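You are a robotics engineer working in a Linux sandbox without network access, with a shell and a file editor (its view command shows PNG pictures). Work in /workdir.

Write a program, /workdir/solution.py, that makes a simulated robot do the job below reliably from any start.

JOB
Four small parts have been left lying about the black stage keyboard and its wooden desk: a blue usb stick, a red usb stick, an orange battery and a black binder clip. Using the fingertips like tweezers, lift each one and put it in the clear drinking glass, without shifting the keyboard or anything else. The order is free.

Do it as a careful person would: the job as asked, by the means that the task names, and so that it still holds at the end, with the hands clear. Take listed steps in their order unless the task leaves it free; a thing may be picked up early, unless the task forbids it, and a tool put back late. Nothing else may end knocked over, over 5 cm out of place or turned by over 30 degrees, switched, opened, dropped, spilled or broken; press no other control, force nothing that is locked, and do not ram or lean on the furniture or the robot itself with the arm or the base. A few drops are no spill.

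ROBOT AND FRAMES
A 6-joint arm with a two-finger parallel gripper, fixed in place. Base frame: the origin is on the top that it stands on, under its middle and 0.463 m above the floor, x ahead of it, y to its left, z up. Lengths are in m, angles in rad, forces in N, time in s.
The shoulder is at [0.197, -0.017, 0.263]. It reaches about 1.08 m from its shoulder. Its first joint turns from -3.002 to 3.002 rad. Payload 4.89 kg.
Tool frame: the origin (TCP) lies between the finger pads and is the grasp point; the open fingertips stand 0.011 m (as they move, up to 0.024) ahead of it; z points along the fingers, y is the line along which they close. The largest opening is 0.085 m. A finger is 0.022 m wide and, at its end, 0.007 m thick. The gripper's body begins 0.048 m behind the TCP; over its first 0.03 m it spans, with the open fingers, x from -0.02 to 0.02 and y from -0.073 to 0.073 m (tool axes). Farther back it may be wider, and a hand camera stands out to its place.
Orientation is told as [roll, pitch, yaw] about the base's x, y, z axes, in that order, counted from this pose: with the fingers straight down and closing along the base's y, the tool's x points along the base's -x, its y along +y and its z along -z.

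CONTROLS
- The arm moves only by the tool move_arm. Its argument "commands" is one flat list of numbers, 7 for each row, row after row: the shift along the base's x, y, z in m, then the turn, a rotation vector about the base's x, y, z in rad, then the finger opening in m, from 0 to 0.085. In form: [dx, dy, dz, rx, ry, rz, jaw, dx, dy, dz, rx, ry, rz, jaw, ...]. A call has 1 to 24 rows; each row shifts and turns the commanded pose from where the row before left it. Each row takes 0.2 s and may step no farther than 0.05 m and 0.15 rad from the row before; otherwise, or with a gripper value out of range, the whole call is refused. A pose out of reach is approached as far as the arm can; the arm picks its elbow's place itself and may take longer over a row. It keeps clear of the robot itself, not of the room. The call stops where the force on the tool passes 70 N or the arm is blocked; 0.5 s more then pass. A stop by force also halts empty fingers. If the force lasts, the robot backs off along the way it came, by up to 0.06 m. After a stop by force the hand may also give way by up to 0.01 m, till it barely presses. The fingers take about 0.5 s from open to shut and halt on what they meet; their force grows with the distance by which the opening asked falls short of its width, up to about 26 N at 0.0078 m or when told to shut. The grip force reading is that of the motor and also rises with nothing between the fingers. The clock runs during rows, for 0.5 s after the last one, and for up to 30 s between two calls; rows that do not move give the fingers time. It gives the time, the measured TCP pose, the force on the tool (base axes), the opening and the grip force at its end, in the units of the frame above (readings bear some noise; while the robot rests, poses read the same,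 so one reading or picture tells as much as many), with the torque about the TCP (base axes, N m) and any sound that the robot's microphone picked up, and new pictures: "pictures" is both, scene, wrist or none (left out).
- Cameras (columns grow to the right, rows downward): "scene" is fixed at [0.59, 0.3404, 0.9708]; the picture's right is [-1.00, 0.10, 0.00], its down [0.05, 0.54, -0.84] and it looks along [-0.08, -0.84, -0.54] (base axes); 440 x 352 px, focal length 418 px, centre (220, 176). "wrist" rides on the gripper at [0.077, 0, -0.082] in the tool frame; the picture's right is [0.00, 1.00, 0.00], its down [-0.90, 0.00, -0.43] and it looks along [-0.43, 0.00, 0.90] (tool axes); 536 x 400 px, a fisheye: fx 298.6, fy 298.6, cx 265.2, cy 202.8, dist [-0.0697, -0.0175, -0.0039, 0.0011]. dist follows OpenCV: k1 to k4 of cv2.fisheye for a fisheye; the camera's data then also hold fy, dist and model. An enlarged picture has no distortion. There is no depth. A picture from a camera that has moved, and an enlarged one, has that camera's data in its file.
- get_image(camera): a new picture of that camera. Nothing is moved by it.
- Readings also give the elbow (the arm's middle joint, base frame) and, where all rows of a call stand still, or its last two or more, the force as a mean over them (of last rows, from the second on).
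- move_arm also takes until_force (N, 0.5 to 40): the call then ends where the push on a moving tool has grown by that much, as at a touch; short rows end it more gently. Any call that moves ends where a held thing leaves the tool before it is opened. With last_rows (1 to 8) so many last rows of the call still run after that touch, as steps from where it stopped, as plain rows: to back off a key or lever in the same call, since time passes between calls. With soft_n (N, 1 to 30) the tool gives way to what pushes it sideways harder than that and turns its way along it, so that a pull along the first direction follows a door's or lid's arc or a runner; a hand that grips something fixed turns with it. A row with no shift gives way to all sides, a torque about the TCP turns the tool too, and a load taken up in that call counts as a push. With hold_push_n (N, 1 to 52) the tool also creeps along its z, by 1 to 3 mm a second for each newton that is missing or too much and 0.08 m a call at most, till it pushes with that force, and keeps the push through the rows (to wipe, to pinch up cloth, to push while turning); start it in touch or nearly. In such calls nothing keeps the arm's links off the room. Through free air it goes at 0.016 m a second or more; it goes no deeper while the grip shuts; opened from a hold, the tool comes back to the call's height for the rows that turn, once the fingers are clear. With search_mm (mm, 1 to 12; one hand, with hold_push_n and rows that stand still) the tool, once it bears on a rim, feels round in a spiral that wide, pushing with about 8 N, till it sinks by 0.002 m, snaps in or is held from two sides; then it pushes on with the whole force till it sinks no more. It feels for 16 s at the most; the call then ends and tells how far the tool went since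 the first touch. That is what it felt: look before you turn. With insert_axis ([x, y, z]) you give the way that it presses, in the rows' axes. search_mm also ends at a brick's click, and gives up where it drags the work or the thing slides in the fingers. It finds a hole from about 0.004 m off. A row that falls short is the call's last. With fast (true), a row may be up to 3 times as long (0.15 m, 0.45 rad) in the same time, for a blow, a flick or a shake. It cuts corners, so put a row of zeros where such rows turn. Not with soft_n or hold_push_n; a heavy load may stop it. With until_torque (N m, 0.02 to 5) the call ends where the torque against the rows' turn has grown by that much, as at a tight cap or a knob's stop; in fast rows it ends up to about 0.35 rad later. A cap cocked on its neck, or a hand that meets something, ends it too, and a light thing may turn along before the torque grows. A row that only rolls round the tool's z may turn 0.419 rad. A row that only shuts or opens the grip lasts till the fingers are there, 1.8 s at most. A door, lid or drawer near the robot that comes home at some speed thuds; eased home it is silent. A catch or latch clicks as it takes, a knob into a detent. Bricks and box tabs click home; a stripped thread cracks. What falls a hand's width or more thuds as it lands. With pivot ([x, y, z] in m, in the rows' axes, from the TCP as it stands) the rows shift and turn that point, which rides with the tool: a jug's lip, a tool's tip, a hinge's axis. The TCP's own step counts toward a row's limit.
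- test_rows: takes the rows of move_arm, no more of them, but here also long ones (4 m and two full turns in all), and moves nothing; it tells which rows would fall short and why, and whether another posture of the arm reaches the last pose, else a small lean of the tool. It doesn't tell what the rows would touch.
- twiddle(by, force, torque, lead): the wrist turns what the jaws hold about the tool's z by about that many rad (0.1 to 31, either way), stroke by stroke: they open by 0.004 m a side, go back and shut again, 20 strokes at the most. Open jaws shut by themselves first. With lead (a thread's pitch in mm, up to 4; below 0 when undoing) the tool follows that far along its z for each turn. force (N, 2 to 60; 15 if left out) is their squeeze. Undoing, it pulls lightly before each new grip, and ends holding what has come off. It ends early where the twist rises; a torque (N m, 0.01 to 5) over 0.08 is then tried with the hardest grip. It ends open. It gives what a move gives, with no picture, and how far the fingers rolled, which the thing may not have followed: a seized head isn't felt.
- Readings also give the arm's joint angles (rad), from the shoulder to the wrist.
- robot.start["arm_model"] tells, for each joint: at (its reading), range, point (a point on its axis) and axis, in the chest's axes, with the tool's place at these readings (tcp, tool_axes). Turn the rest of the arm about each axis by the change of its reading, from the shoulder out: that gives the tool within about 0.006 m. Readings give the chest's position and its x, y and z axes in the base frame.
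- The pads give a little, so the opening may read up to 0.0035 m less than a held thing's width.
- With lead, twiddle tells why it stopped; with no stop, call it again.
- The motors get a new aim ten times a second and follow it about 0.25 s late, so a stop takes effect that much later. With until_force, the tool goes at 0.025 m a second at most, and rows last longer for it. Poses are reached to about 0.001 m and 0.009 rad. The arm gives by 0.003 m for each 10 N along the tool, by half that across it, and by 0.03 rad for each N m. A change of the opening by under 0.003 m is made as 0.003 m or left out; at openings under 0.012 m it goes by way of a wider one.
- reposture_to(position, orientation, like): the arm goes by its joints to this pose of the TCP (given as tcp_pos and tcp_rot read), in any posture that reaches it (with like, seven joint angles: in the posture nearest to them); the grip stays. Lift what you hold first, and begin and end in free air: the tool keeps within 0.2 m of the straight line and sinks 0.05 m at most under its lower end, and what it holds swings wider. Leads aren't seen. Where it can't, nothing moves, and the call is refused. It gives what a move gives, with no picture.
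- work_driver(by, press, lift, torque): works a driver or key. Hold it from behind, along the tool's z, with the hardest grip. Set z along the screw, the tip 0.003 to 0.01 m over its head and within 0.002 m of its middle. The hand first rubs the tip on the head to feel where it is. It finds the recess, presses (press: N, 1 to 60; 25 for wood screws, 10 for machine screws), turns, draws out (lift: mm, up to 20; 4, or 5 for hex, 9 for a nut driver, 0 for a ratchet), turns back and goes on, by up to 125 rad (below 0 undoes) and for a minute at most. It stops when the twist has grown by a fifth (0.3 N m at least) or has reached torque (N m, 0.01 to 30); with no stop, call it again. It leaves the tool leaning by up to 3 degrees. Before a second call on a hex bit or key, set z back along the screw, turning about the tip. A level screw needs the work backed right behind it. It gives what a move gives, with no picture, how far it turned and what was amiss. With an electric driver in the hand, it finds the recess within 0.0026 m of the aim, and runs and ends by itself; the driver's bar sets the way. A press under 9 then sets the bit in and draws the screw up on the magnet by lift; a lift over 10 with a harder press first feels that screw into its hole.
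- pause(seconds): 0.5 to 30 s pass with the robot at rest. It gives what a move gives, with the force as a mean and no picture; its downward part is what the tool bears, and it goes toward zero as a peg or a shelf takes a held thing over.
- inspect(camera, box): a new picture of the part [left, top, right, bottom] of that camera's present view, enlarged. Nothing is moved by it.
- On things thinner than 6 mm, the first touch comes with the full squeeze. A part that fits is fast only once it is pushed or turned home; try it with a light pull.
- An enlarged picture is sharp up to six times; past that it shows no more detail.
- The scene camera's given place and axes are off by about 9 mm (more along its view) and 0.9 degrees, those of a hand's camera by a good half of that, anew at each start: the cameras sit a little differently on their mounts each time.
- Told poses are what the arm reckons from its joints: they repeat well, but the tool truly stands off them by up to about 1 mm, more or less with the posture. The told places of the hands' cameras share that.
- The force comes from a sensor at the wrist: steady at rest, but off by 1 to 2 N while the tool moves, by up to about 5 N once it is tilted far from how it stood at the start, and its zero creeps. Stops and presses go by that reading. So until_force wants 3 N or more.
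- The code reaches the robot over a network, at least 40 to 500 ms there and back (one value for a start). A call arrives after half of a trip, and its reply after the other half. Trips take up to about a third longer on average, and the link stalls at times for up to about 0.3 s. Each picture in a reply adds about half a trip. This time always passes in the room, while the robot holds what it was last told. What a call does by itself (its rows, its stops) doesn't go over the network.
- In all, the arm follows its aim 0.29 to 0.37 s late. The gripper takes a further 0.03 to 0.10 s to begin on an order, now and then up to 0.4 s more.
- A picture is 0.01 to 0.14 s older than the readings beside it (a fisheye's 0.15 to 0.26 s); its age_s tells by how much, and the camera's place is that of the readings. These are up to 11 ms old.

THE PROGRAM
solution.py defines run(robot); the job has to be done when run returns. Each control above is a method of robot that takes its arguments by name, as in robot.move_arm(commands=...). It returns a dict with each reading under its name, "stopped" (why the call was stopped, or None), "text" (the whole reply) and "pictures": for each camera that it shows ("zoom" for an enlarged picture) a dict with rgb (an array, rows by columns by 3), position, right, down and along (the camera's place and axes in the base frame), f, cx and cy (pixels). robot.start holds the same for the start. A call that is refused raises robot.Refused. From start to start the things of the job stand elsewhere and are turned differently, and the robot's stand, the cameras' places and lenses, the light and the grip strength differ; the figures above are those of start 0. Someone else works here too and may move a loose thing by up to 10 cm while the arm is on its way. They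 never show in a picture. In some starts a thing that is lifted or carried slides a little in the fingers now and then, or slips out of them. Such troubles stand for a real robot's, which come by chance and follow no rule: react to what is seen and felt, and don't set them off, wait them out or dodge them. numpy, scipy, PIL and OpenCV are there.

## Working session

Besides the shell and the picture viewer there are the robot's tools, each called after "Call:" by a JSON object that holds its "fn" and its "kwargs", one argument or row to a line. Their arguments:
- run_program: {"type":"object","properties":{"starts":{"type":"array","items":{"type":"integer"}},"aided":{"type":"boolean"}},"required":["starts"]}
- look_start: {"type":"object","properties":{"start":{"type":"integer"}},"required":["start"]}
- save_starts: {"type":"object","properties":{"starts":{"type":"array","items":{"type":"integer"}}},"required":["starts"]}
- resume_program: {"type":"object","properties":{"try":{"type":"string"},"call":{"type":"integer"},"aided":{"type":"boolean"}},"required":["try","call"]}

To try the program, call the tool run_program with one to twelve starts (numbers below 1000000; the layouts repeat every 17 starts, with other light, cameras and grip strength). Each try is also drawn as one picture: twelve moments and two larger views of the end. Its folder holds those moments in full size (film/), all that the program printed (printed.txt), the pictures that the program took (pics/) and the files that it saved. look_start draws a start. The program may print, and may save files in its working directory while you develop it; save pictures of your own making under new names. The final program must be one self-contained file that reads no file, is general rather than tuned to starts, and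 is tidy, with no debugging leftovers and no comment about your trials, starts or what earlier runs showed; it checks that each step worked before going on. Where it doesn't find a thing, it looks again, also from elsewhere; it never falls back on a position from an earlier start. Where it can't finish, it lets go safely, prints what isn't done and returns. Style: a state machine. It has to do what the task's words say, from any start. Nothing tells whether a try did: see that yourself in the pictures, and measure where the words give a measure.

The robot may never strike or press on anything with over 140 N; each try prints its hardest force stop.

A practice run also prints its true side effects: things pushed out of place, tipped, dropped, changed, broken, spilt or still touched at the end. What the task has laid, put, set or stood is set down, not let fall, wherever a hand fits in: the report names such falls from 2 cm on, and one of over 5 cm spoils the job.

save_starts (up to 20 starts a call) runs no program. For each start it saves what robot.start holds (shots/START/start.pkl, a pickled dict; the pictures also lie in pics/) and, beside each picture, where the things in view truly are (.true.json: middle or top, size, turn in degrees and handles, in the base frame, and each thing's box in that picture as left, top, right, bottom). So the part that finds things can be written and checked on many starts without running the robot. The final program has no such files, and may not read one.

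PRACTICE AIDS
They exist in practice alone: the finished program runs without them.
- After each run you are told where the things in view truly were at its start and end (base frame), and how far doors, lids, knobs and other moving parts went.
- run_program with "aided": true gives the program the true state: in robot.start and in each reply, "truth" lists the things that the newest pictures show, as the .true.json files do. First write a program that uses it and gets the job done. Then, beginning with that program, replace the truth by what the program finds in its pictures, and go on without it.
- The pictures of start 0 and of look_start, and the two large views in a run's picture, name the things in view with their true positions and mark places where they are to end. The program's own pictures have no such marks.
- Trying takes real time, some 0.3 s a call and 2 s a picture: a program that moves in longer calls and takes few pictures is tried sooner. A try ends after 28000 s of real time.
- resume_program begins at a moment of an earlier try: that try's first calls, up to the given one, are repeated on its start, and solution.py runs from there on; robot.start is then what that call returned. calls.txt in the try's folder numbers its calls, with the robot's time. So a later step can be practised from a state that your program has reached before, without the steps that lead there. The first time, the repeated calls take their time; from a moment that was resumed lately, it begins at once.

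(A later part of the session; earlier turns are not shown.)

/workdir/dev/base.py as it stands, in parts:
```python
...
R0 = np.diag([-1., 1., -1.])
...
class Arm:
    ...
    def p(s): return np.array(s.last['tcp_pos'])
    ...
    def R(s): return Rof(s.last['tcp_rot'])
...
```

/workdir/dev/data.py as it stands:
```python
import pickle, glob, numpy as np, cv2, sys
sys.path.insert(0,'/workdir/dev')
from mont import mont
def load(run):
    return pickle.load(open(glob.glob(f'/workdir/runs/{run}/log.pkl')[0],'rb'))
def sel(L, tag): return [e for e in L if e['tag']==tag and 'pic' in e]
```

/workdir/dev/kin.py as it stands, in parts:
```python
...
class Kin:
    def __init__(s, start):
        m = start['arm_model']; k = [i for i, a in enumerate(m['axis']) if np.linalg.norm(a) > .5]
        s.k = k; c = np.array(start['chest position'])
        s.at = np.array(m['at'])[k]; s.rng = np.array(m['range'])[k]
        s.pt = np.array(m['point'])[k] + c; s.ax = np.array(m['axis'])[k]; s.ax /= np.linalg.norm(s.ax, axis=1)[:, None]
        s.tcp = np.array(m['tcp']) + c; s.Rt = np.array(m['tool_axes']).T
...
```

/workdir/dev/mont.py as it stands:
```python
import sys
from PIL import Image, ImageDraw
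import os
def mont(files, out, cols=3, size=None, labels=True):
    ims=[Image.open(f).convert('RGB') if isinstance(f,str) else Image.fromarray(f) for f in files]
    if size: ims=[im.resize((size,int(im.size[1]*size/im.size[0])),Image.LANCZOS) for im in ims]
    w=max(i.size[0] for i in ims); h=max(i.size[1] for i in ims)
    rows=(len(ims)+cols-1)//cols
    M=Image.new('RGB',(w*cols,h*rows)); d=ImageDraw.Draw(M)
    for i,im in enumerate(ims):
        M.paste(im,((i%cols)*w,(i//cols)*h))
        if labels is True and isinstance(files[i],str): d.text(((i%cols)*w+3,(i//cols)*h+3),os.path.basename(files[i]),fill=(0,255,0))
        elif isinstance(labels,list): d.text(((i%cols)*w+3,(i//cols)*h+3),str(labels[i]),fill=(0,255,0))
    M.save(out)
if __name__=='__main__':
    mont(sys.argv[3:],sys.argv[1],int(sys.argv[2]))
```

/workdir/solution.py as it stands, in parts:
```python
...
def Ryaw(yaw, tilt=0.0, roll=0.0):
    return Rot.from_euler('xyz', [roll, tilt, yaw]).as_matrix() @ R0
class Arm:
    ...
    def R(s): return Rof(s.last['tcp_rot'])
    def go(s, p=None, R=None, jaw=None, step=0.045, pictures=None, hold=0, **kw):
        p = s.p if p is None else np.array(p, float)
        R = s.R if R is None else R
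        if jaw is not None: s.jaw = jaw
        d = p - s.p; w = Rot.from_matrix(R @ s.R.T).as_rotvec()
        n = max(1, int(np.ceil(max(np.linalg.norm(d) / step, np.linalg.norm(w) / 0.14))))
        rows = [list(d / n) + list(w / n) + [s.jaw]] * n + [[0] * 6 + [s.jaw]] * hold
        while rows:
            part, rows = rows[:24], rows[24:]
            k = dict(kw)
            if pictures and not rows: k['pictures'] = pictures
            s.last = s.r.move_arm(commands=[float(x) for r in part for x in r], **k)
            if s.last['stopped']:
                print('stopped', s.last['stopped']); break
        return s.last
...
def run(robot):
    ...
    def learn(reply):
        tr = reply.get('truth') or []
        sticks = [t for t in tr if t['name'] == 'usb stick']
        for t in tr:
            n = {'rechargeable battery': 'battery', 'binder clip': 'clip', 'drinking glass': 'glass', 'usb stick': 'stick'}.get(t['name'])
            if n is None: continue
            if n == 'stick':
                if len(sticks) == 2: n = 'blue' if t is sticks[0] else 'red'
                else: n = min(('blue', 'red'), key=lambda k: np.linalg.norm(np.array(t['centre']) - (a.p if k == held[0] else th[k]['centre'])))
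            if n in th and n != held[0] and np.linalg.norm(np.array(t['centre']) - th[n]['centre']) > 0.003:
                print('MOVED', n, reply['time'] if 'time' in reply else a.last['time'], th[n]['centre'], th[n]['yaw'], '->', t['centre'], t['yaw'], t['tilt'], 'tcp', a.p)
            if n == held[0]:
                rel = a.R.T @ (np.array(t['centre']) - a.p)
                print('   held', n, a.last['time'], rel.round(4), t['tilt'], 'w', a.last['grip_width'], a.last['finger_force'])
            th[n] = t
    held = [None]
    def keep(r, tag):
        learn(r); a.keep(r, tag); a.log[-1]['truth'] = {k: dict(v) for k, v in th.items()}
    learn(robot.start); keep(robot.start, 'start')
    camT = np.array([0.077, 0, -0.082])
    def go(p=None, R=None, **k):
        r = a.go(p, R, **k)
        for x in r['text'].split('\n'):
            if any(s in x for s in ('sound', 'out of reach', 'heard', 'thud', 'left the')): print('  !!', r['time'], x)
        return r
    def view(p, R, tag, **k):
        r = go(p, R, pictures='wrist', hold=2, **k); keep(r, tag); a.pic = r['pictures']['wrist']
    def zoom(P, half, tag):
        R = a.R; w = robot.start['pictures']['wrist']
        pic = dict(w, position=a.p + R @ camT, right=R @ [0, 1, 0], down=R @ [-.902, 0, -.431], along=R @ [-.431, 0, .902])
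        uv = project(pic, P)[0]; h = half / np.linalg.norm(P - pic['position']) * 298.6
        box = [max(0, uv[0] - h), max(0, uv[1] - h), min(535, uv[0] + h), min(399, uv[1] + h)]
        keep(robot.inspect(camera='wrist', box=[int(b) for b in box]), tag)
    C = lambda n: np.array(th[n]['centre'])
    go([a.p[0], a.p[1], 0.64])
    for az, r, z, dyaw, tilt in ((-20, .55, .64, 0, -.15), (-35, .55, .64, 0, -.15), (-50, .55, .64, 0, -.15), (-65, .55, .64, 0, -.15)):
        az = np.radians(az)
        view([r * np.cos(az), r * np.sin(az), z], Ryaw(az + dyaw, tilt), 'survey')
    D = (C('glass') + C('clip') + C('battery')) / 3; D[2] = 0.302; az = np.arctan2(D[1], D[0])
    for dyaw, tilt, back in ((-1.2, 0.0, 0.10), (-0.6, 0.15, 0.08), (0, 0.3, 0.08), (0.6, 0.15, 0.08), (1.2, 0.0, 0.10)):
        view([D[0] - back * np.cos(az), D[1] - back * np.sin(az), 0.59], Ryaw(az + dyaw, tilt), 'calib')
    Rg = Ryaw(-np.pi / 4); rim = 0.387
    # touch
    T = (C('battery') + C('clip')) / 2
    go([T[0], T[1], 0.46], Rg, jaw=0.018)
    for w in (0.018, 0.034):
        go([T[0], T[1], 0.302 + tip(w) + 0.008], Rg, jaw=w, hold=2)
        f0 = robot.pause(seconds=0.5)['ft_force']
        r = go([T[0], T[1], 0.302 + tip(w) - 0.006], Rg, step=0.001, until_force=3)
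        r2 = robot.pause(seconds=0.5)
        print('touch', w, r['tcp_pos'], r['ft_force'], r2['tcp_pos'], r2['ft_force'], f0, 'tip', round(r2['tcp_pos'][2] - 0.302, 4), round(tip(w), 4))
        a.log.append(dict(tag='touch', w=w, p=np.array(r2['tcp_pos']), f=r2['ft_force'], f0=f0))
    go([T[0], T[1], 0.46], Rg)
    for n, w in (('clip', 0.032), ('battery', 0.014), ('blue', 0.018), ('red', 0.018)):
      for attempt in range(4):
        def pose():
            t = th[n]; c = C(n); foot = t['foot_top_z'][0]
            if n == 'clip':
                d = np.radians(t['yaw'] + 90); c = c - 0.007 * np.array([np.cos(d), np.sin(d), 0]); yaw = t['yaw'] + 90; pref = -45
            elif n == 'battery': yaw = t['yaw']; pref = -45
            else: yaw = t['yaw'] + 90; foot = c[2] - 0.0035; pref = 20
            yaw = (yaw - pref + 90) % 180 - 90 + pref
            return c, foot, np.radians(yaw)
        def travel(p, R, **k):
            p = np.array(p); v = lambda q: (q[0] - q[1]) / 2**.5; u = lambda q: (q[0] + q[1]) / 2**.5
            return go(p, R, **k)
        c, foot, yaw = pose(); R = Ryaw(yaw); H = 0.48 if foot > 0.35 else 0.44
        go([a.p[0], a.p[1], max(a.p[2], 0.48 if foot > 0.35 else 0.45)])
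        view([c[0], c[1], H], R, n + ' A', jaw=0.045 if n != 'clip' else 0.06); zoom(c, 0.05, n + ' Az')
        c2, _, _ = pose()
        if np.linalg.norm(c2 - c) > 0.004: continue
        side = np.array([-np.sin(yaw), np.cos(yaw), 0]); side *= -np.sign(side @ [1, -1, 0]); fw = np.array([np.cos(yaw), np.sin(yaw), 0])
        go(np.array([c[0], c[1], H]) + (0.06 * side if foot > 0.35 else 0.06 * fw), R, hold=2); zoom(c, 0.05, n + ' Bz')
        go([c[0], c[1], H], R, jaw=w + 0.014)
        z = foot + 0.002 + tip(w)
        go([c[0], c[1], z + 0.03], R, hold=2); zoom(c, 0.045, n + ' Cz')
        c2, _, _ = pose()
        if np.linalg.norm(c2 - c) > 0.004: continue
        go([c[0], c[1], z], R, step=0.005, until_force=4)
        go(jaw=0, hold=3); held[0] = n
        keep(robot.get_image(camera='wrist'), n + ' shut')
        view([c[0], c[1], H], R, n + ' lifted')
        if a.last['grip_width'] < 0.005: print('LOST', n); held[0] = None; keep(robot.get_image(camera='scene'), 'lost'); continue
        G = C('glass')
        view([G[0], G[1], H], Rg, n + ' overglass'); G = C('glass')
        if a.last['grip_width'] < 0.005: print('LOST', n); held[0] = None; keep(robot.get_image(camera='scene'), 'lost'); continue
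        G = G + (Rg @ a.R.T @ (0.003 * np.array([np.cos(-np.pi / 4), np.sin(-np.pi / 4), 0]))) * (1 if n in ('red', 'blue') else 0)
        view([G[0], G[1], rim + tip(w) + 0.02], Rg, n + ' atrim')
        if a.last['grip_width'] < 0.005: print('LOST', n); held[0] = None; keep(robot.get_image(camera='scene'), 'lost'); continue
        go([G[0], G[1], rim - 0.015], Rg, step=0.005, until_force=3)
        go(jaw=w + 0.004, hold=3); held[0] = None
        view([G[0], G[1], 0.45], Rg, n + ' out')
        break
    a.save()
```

View /workdir/pics/a.png

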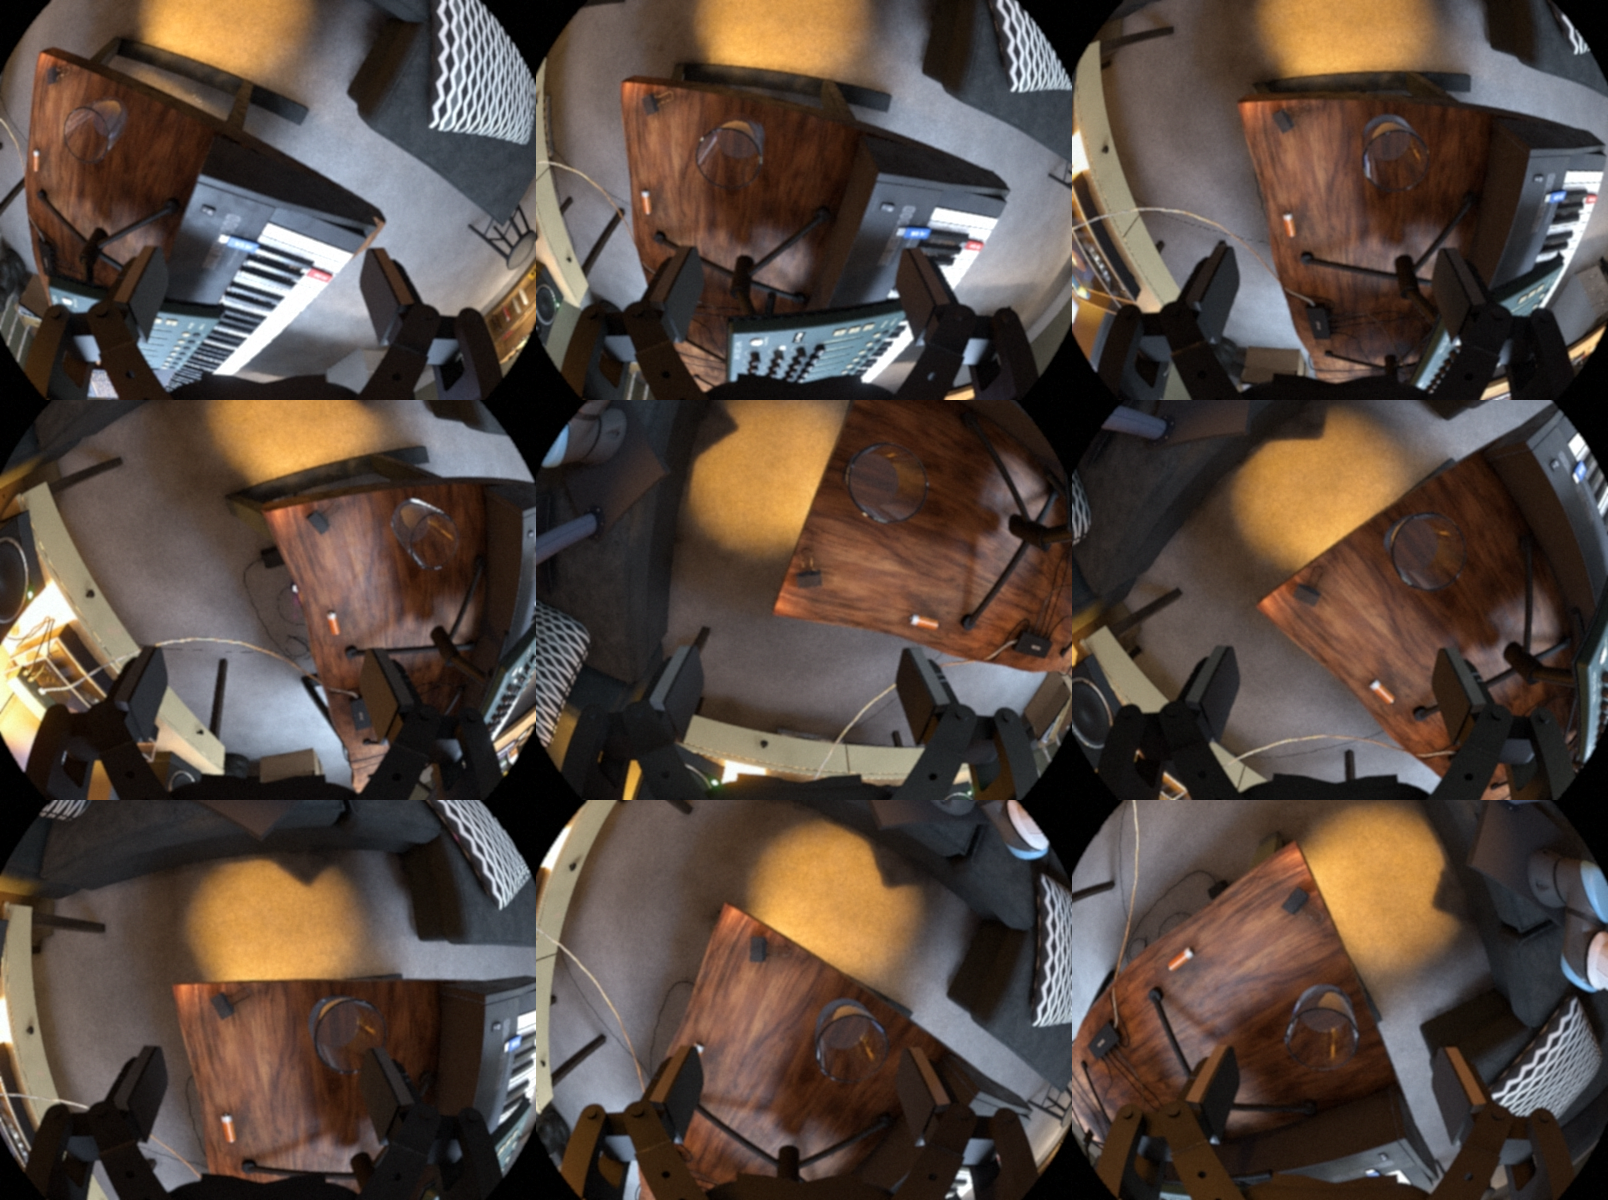

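View /workdir/pics/b.png

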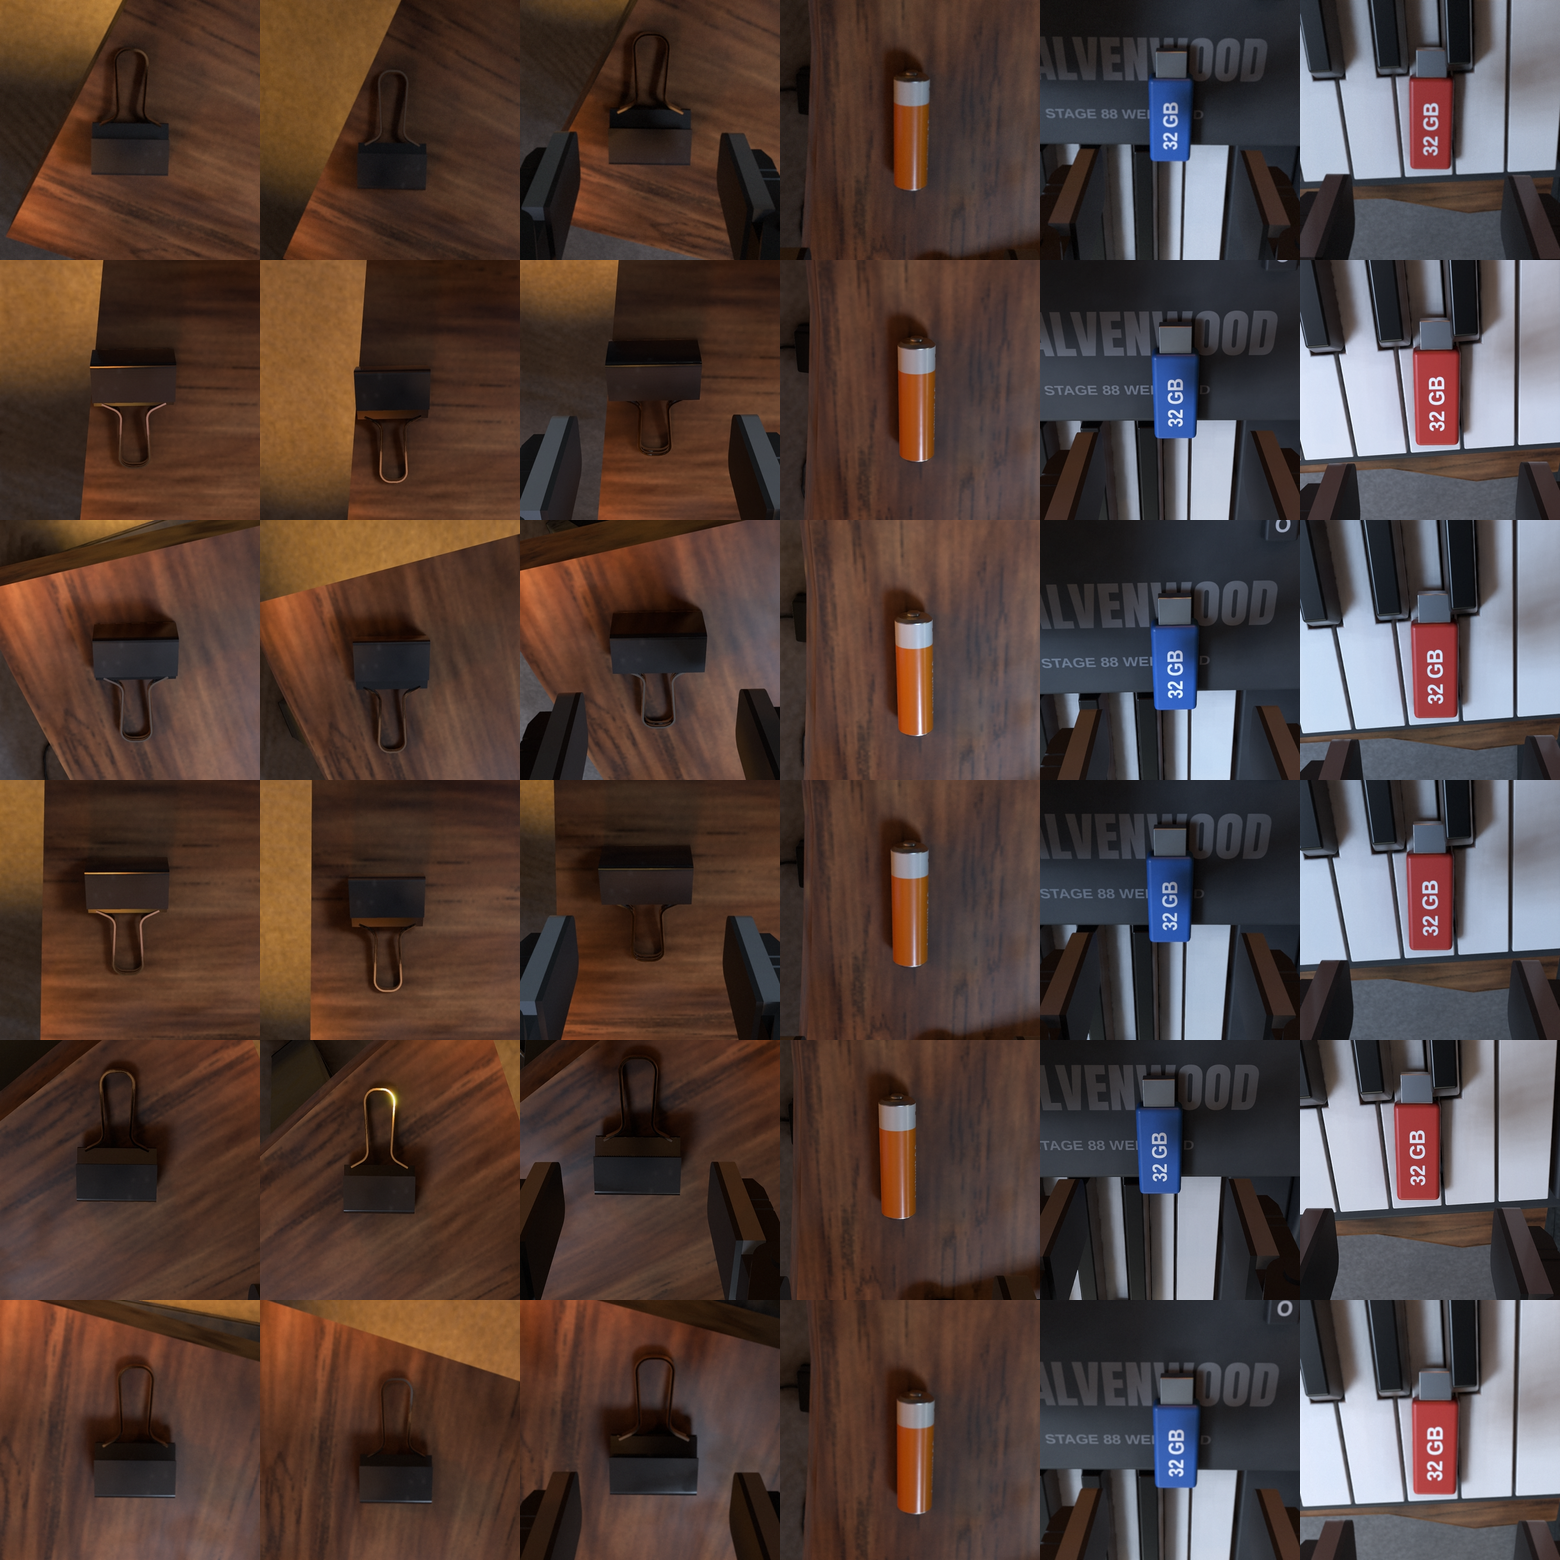

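```bash
cd /workdir; cat > dev/vis.py <<'EOF'
import numpy as np, cv2
from scipy.optimize import least_squares
from scipy.sparse import coo_matrix
from scipy.sparse.csgraph import connected_components

def rotvec(v): return cv2.Rodrigues(np.asarray(v, float))[0]
def tip_reach(w):
    y = 0.0376 - (0.085 - w) / 2
    return 0.0104 + np.sqrt(0.05715**2 - y * y) - 0.04304

class View:
    mount = np.zeros(6)
    def __init__(s, pic, p, R, w):
        s.rgb = pic['rgb']; s.told_p = np.array(pic['position'], float)
        U, _, Vt = np.linalg.svd(np.array([pic['right'], pic['down'], pic['along']], float).T); s.told_R = U @ Vt
        s.f = np.array([pic['f'], pic.get('fy', pic['f'])], float); s.c = np.array([pic['cx'], pic['cy']], float) - OFF
        s.dist = pic.get('dist'); s.tool = (p, R); s.w = w
        s.correct(View.mount)
    def correct(s, m):
        s.p = s.told_p + s.told_R @ m[:3]; s.R = s.told_R @ rotvec(m[3:])
    def project(s, P):
        Q = (np.asarray(P) - s.p) @ s.R
        if s.dist is None: return s.c + s.f * Q[..., :2] / np.maximum(Q[..., 2:], 1e-4)
        r = np.hypot(Q[..., 0], Q[..., 1]) + 1e-9; t = np.minimum(np.arctan2(r, Q[..., 2]), 1.4); k = s.dist; t2 = t * t
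        return s.c + s.f * Q[..., :2] * (t * (1 + t2 * (k[0] + t2 * (k[1] + t2 * (k[2] + t2 * k[3])))) / r)[..., None]
    def bearings(s, uv):
        x = (np.asarray(uv, float) - s.c) / s.f
        r = np.linalg.norm(x, axis=-1) + 1e-9
        if s.dist is None: t = np.arctan(r)
        else:
            t = r.copy(); k = s.dist
            for _ in range(15):
                t2 = t * t; t = np.minimum(r / (1 + t2 * (k[0] + t2 * (k[1] + t2 * (k[2] + t2 * k[3])))), 1.4)
        return np.concatenate([x * (np.sin(t) / r)[..., None], np.cos(t)[..., None]], -1)
    def rays(s, uv): return s.bearings(uv) @ s.R.T
    def clear(s, margin=0.004):
        h, w = s.rgb.shape[:2]; m = np.full((h, w), 255, np.uint8); t = tip_reach(s.w); y = s.w / 2
        boxes = [(0.011, y, y + 0.008, t - 0.04, t), (0.012, y, y + 0.016, t - 0.055, t - 0.018), (0.016, y - 0.003, y + 0.032, t - 0.065, t - 0.042), (0.02, 0.0, 0.073, -0.085, t - 0.075), (0.016, y, 0.073, t - 0.08, t - 0.055)]
        for x, y0, y1, z0, z1 in boxes:
            for sg in (-1, 1):
                P = np.stack(np.meshgrid(np.linspace(-x - margin, x + margin, 3), sg * np.linspace(y0 - margin, y1 + margin, 4), np.linspace(z0, z1 + margin, 3)), -1).reshape(-1, 3)
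                uv = np.clip(s.project(s.tool[0] + P @ s.tool[1].T), -5000, 5000)
                cv2.fillConvexPoly(m, cv2.convexHull(uv.astype(np.int32)), 0)
        if s.dist is not None:
            yy, xx = np.mgrid[:h, :w]; m[np.hypot(xx - s.c[0], yy - s.c[1]) > 0.92 * s.f[0]] = 0
        return m
OFF = 0.0
def meet(O, D, track, n):
    A = np.eye(3) - D[:, :, None] * D[:, None, :]
    M = np.zeros((n, 3, 3)); b = np.zeros((n, 3))
    np.add.at(M, track, A); np.add.at(b, track, np.einsum('nij,nj->ni', A, O))
    return np.linalg.solve(M + 1e-9 * np.eye(3), b[..., None])[..., 0]

def tracks(views):
    sift = cv2.SIFT_create(2500, contrastThreshold=0.012, edgeThreshold=12, enable_precise_upscale=True); F = []
    for v in views:
        g = cv2.cvtColor(v.rgb, cv2.COLOR_RGB2GRAY); g = (255 * (g / 255.) ** 0.7).astype(np.uint8)
        kp, d = sift.detectAndCompute(g, v.clear(0.01)); k = [i for i, q in enumerate(kp) if q.size < 14]
        uv = np.array([kp[i].pt for i in k]); d = d[k]; d = np.sqrt(d / d.sum(1, keepdims=True))
        F.append((v.bearings(uv), d))
    first = np.cumsum([0] + [len(f[0]) for f in F]); links = []
    for i in range(len(views)):
        for j in range(i):
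            a, b = F[i][0] @ views[i].R.T, F[j][0] @ views[j].R.T; base = views[i].p - views[j].p
            n = np.cross(a, base); n /= np.linalg.norm(n, axis=1, keepdims=True)
            dist = 2 - 2 * F[i][1] @ F[j][1].T
            dist[(np.abs(n @ b.T) > 0.06) | (a @ b.T < 0.7)] = 2
            best = dist.argmin(1); two = np.partition(dist, 1, axis=1)[:, :2]
            ok = (two[:, 0] < 0.55 * two[:, 1]) & (two[:, 0] < 0.25) & (dist.argmin(0)[best] == np.arange(len(a)))
            links += list(zip(first[i] + np.nonzero(ok)[0], first[j] + best[ok]))
    links = np.array(links); N = first[-1]
    _, lab = connected_components(coo_matrix((np.ones(len(links)), links.T), (N, N)), directed=False)
    vid = np.repeat(np.arange(len(views)), np.diff(first)); cnt = np.bincount(lab)
    distinct = np.bincount(np.unique(lab * 100 + vid) // 100)
    keep = (cnt[lab] >= 3) & (cnt == distinct)[lab]
    return np.vstack([f[0] for f in F])[keep], vid[keep], np.unique(lab[keep], return_inverse=True)[1]

def calibrate(views, B, vid, track, free=True, verbose=False):
    P0 = np.array([v.told_p for v in views]); R0 = np.array([v.told_R for v in views]); nv = len(views)
    def solve(x):
        e = x[6:].reshape(-1, 6) if len(x) > 6 else np.zeros((nv, 6))
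        P = P0 + R0 @ x[:3] + e[:, :3]; R = np.array([rotvec(q[3:]) for q in e]) @ R0 @ rotvec(x[3:6])
        D = np.einsum('nij,nj->ni', R[vid], B); X = meet(P[vid], D, track, track.max() + 1)
        E = X[track] - P[vid]; E /= np.linalg.norm(E, axis=1, keepdims=True)
        return (E - D) * 300, X
    x = np.zeros(6); prior = np.r_[[0.005] * 3, [0.01] * 3]
    for scale, limit in ((3, 4), (1, 1.5), (0.5, 1.0)):
        x = least_squares(lambda x: np.r_[solve(x)[0].ravel(), 0.3 * x / prior], x, loss='cauchy', f_scale=scale, x_scale=prior).x
        err = np.linalg.norm(solve(x)[0], axis=1); worst = np.zeros(track.max() + 1); np.maximum.at(worst, track, err)
        k = worst[track] < max(limit, np.median(worst)); B, vid, track = B[k], vid[k], np.unique(track[k], return_inverse=True)[1]
    if verbose: print('  rigid', (x * 1000).round(1), 'tracks', track.max() + 1, 'rms', np.sqrt((solve(x)[0]**2).sum(1).mean()).round(3))
    if free:
        prior = np.r_[prior, ([0.0003] * 3 + [0.0005] * 3) * nv]; x = np.r_[x, np.zeros(6 * nv)]
        x = least_squares(lambda x: np.r_[solve(x)[0].ravel(), 0.4 * x / prior], x, loss='soft_l1', f_scale=0.5, x_scale=prior, max_nfev=8).x
        if verbose: print('  free ', (x[:6] * 1000).round(1), 'rms', np.sqrt((solve(x)[0]**2).sum(1).mean()).round(3), 'dev', (x[6:].reshape(-1, 6).std(0) * 1000).round(2))
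    return x[:6], solve(x)[1]
EOF
cat > dev/t1.py <<'EOF'
from data import *; import vis, time; from vis import *
np.set_printoptions(suppress=True, linewidth=200)
for s in (1,2,3,4,5,7):
    L=load(f'004_start{s}'); View.mount=np.zeros(6)
    V=[View(e['pic'],e['p'],e['R'],e['w']) for e in sel(L,'survey')+sel(L,'calib')]
    t=time.time(); T=tracks(V); print(s,len(T[0]),T[2].max(),round(time.time()-t,1))
    for free in (False,True):
        m,X=calibrate(V,*T,free=free,verbose=free)
        z=X[:,2]; d=z[np.abs(z-0.302)<0.008]; fl=z[np.abs(z+0.463)<0.05]
        print('   desk',len(d),np.median(d).round(4),'floor',len(fl),np.median(fl).round(4),round(time.time()-t,1))
ims=[]
for e in sel(L,'survey')[:1]+sel(L,'red lifted')+sel(L,'clip lifted'):
    View.mount=m; v=View(e['pic'],e['p'],e['R'],e['w']); im=v.rgb.copy(); c=cv2.findContours(v.clear(0.002),cv2.RETR_LIST,cv2.CHAIN_APPROX_NONE)[0]; cv2.drawContours(im,c,-1,(0,255,0),1); ims.append(im)
mont(ims,'/workdir/pics/a.png',3)
EOF
cd dev; python3 t1.py
```

```text
1 1892 455 0.7
   desk 134 0.3003 floor 18 -0.4613 0.9
  rigid [ 0.3  4.  -3.5  3.1  4.2 -8.4] tracks 203 rms 0.449
  free  [ 0.4  4.1 -3.   3.4  4.1 -8.1] rms 0.435 dev [0.06 0.05 0.15 0.34 0.14 0.26]
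   desk 135 0.3 floor 18 -0.4624 1.2
2 3164 728 1.0
   desk 262 0.3013 floor 127 -0.4699 1.1
  rigid [-0.7 -2.5  4.3 -5.2 -1.8 11.2] tracks 437 rms 0.374
  free  [-0.7 -2.7  4.6 -5.5 -1.5 10.6] rms 0.34 dev [0.1  0.11 0.31 0.29 0.66 0.33]
   desk 261 0.3014 floor 127 -0.4681 1.6
3 3221 745 1.0
   desk 270 0.3023 floor 144 -0.4636 1.1
  rigid [-2.7 -5.9  5.5  3.7  5.8 19.9] tracks 471 rms 0.371
  free  [-2.7 -6.3  6.3  3.5  5.6 20.4] rms 0.358 dev [0.11 0.07 0.2  0.31 0.32 0.55]
   desk 270 0.302 floor 144 -0.4634 1.6
4 2876 674 0.9
   desk 241 0.3018 floor 72 -0.4638 1.1
  rigid [  1.4   2.2   3.4 -12.1  -2.3   3.3] tracks 385 rms 0.417
  free  [  1.3   2.3   3.2 -12.3  -1.6   2.2] rms 0.394 dev [0.09 0.08 0.29 0.31 0.37 0.25]
   desk 243 0.3022 floor 72 -0.4634 1.5
5 3093 752 1.0
   desk 162 0.3067 floor 95 -0.457 1.2
  rigid [ 3.6 11.  -4.  -9.2  9.5  1.9] tracks 316 rms 0.482
  free  [ 3.9  9.3  0.7 -8.   8.9  2.2] rms 0.331 dev [0.11 0.15 0.13 1.44 0.82 0.31]
   desk 177 0.3021 floor 96 -0.4624 1.6
7 1618 402 0.6
   desk 137 0.3018 floor 31 -0.4558 0.7
  rigid [-0.9 -7.1  4.3 -5.1 -1.9 -1.6] tracks 220 rms 0.421
  free  [-0.7 -7.2  4.2 -5.3 -2.  -2.5] rms 0.404 dev [0.1  0.11 0.19 0.23 0.17 0.37]
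   desk 137 0.3018 floor 31 -0.4564 1.0
```

View /workdir/pics/a.png

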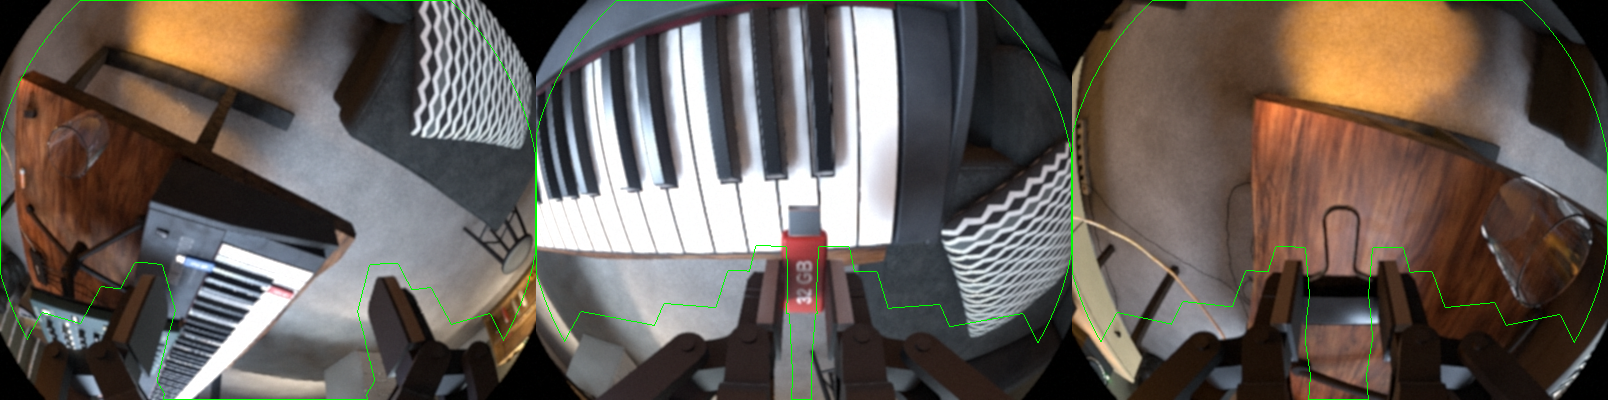

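```bash
cd /workdir; cat > dev/t2.py <<'EOF'
from data import *; import vis, time; from vis import *
np.set_printoptions(suppress=True, linewidth=200)
def depth_points(ref, others, zs, step=2):
    h, w = ref.rgb.shape[:2]
    yy, xx = np.mgrid[0:h:step, 0:w:step]; D = ref.rays(np.stack([xx, yy], -1)).astype(np.float32)
    def grey(v): return cv2.GaussianBlur(np.sqrt(v.rgb.astype(np.float32).mean(2)), (0, 0), 1.0)
    box = lambda a: cv2.blur(a, (7, 7))
    A = grey(ref)[::step, ::step]; mA = box(A); sA = box(A * A) - mA * mA
    G = [grey(v) for v in others]; M = [v.clear(0.006) for v in others]
    S = []
    for z in zs:
        P = ref.p + D * ((z - ref.p[2]) / np.minimum(D[..., 2:], -0.2)); sc = []
        for v, g, m in zip(others, G, M):
            uv = v.project(P).astype(np.float32)
            B = cv2.remap(g, uv, None, cv2.INTER_LINEAR); ok = cv2.remap(m, uv, None, cv2.INTER_NEAREST)
            mB = box(B); n = (box(A * B) - mA * mB) / np.sqrt((sA + 0.003) * (box(B * B) - mB * mB + 0.003))
            sc.append(np.where(ok > 0, n, 0))
        sc = np.sort(sc, 0); S.append(sc[-2:].mean(0))
    S = np.array(S); k = S.argmax(0); best = S.max(0)
    z = zs[k]; P = ref.p + D * ((z - ref.p[2])[..., None] / np.minimum(D[..., 2:], -0.2))
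    second = np.where(np.abs(np.arange(len(zs))[:, None, None] - k) > 3, S, 0).max(0)
    ok = (best > 0.75) & (best - second > 0.08) & (ref.clear(0.006)[::step, ::step] > 0) & (D[..., 2] < -0.3)
    return P, ok, z
ims=[]
for s in (1,2,3,5):
    L=load(f'004_start{s}'); View.mount=np.zeros(6)
    V=[View(e['pic'],e['p'],e['R'],e['w']) for e in sel(L,'survey')+sel(L,'calib')]
    m,X=calibrate(V,*tracks(V)); [v.correct(m) for v in V]
    t=time.time(); zs=0.73-1/np.linspace(1/1.25,1/0.13,90); pts=[]
    for i in range(4):
        P,ok,z=depth_points(V[i],[V[j] for j in range(len(V)) if j!=i and (j<4 and abs(i-j)<3 or j in (6,7))],zs); pts.append(P[ok])
    pts=np.vstack(pts); print(time.time()-t,len(pts))
    u=(pts[:,0]+pts[:,1])/2**.5; v=(pts[:,0]-pts[:,1])/2**.5
    H=np.full((200,200),-1.0); i=((v-0.4)/0.004).astype(int); j=((u+0.3)/0.004).astype(int); k=(i>=0)&(i<200)&(j>=0)&(j<200)
    np.maximum.at(H,(i[k],j[k]),pts[k,2])
    im=cv2.applyColorMap(np.clip((H-0.25)/0.35*255,0,255).astype(np.uint8),cv2.COLORMAP_TURBO)[...,::-1].copy(); im[H==-1]=0
    ims.append(cv2.resize(im,None,fx=2,fy=2,interpolation=cv2.INTER_NEAREST))
mont(ims,'/workdir/pics/a.png',4)
EOF
cd dev; python3 t2.py
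```

```text
5.820287466049194 56119
6.006738662719727 65979
6.103222846984863 69554
6.152034282684326 60323
```

View /workdir/pics/a.png

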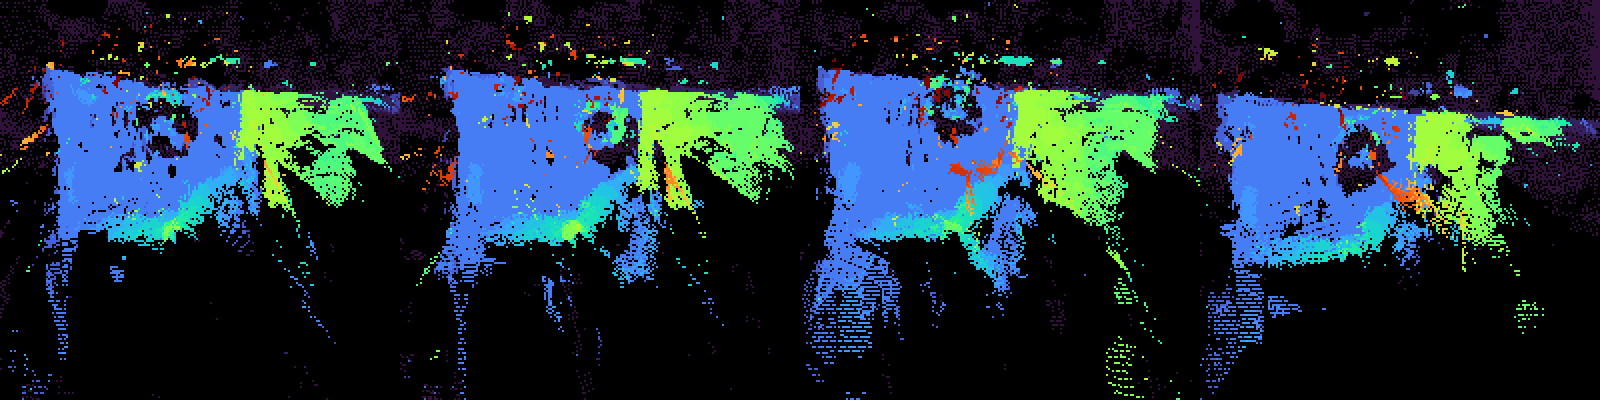

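```bash
cd /workdir; cp solution.py dev/gather1.py; python3 - <<'EOF'
import pickle, numpy as np
out=[]
for s in range(17):
    c=pickle.load(open(f'shots/{s}/start.pkl','rb'))['pictures']['scene']; P=c['position']+c['along']*(0.3-c['position'][2])/c['along'][2]
    out.append((round(np.degrees(np.arctan2(P[1],P[0]))),round(float(np.hypot(*P[:2])),2)))
print(out)
s=open('solution.py').read()
a=s.index("    go([a.p[0], a.p[1], 0.64])"); b=s.index("    Rg = Ryaw(-np.pi / 4)")
s=s[:a]+'''    sc = robot.start['pictures']['scene']; P = sc['position'] + sc['along'] * (0.3 - sc['position'][2]) / sc['along'][2]
    A0 = np.arctan2(P[1], P[0]); az = np.arctan2(a.p[1], a.p[0])
    pol = lambda r, az, z: [r * np.cos(az), r * np.sin(az), z]
    def Rout(az, lean, spin): return Ryaw(az, -lean) @ Rot.from_rotvec([0, 0, spin]).as_matrix()
    go(pol(0.52, az, 0.66), Ryaw(az))
    for d in (-0.35, -0.12, 0.12, 0.35):
        view(pol(0.54, A0 + d, 0.66), Rout(A0 + d, 0.1, 0), 'survey')
    view(pol(0.58, A0 + 0.3, 0.70), Rout(A0 + 0.3, 0.25, 1.5), 'survey')
    for i, d in enumerate((0.42, 0.28, 0.14, 0, -0.14, -0.28, -0.42)):
        view(pol(0.62 + 0.06 * (i % 2), A0 + d, 0.73), Rout(A0 + d, 0.44, 2.95), 'top')
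    D = (C('glass') + C('clip') + C('battery')) / 3; D[2] = 0.302; az = np.arctan2(D[1], D[0])
    for spin, lean, back, z in ((2.2, 0.2, 0.08, 0.63), (1.1, 0.0, 0.08, 0.61), (0, -0.15, 0.06, 0.60), (-0.9, 0.0, 0.08, 0.60)):
        view([D[0] - back * np.cos(az), D[1] - back * np.sin(az), z], Rout(az, lean, spin), 'calib')
'''+s[b:]
s=s.replace("    for w in (0.018, 0.034):","    for w in (0.018,):")
s=s.replace("print('touch',","(lambda *a: 0)('touch',")
s=s.replace("if n in th and n != held[0] and np.linalg","if n in th and n != held[0] and n not in done and np.linalg")
s=s.replace("    held = [None]","    held = [None]; done = set(); rel0 = {}")
s=s.replace("                print('   held', n,","                if np.linalg.norm(rel - rel0.setdefault(n, rel)) > 0.0016: rel0[n] = rel; print('   slid', n,")
s=s.replace("held[0] = n\n","held[0] = n; rel0.pop(n, 0)\n")
s=s.replace("go(jaw=w + 0.004, hold=3); held[0] = None","go(jaw=w + 0.004, hold=3); held[0] = None; done.add(n)")
s=s.replace("""        def travel(p, R, **k):
            p = np.array(p); v = lambda q: (q[0] - q[1]) / 2**.5; u = lambda q: (q[0] + q[1]) / 2**.5
            return go(p, R, **k)
""","""        def via(H):
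            if n == 'battery': q = C0 + 0.10 * np.array([-1, 1, 0]) / 2**.5 + 0.03 * np.array([1, 1, 0]) / 2**.5
            elif n in ('blue', 'red'): q = B0 + 0.05 * np.array([-1, 1, 0]) / 2**.5
            else: return
            go([q[0], q[1], H])
""")
s=s.replace("    for n, w in (('clip'","    C0 = C('battery'); B0 = C('blue')\n    for n, w in (('clip'")
s=s.replace("        view([c[0], c[1], H], R, n + ' A'","        if attempt == 0: via(H)\n        view([c[0], c[1], H], R, n + ' A'")
s=s.replace("        G = C('glass')\n        view(","        G = C('glass'); via(H)\n        view(")
s=s.replace("(0.06 * side if foot > 0.35 else 0.06 * fw)","(0.06 * side if n != 'clip' else 0.06 * fw)")
s=s.replace("print('  !!', r['time'], x)","print('  !!', r['time'], x[:130])").replace("print('stopped', s.last['stopped']); break","print('stopped', s.last['time'], s.last['stopped'][:60]) if 'until_force' not in kw else 0; break")
open('solution.py','w').write(s)
EOF
```

```text
[(-55, 0.85), (-18, 0.67), (-51, 0.92), (-61, 0.52), (-19, 0.52), (-32, 0.55), (-17, 0.69), (-22, 0.76), (-19, 0.56), (-22, 0.71), (-26, 0.6), (-47, 0.6), (-21, 0.71), (-19, 0.74), (-21, 0.67), (-35, 0.71), (-47, 0.63)]
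```

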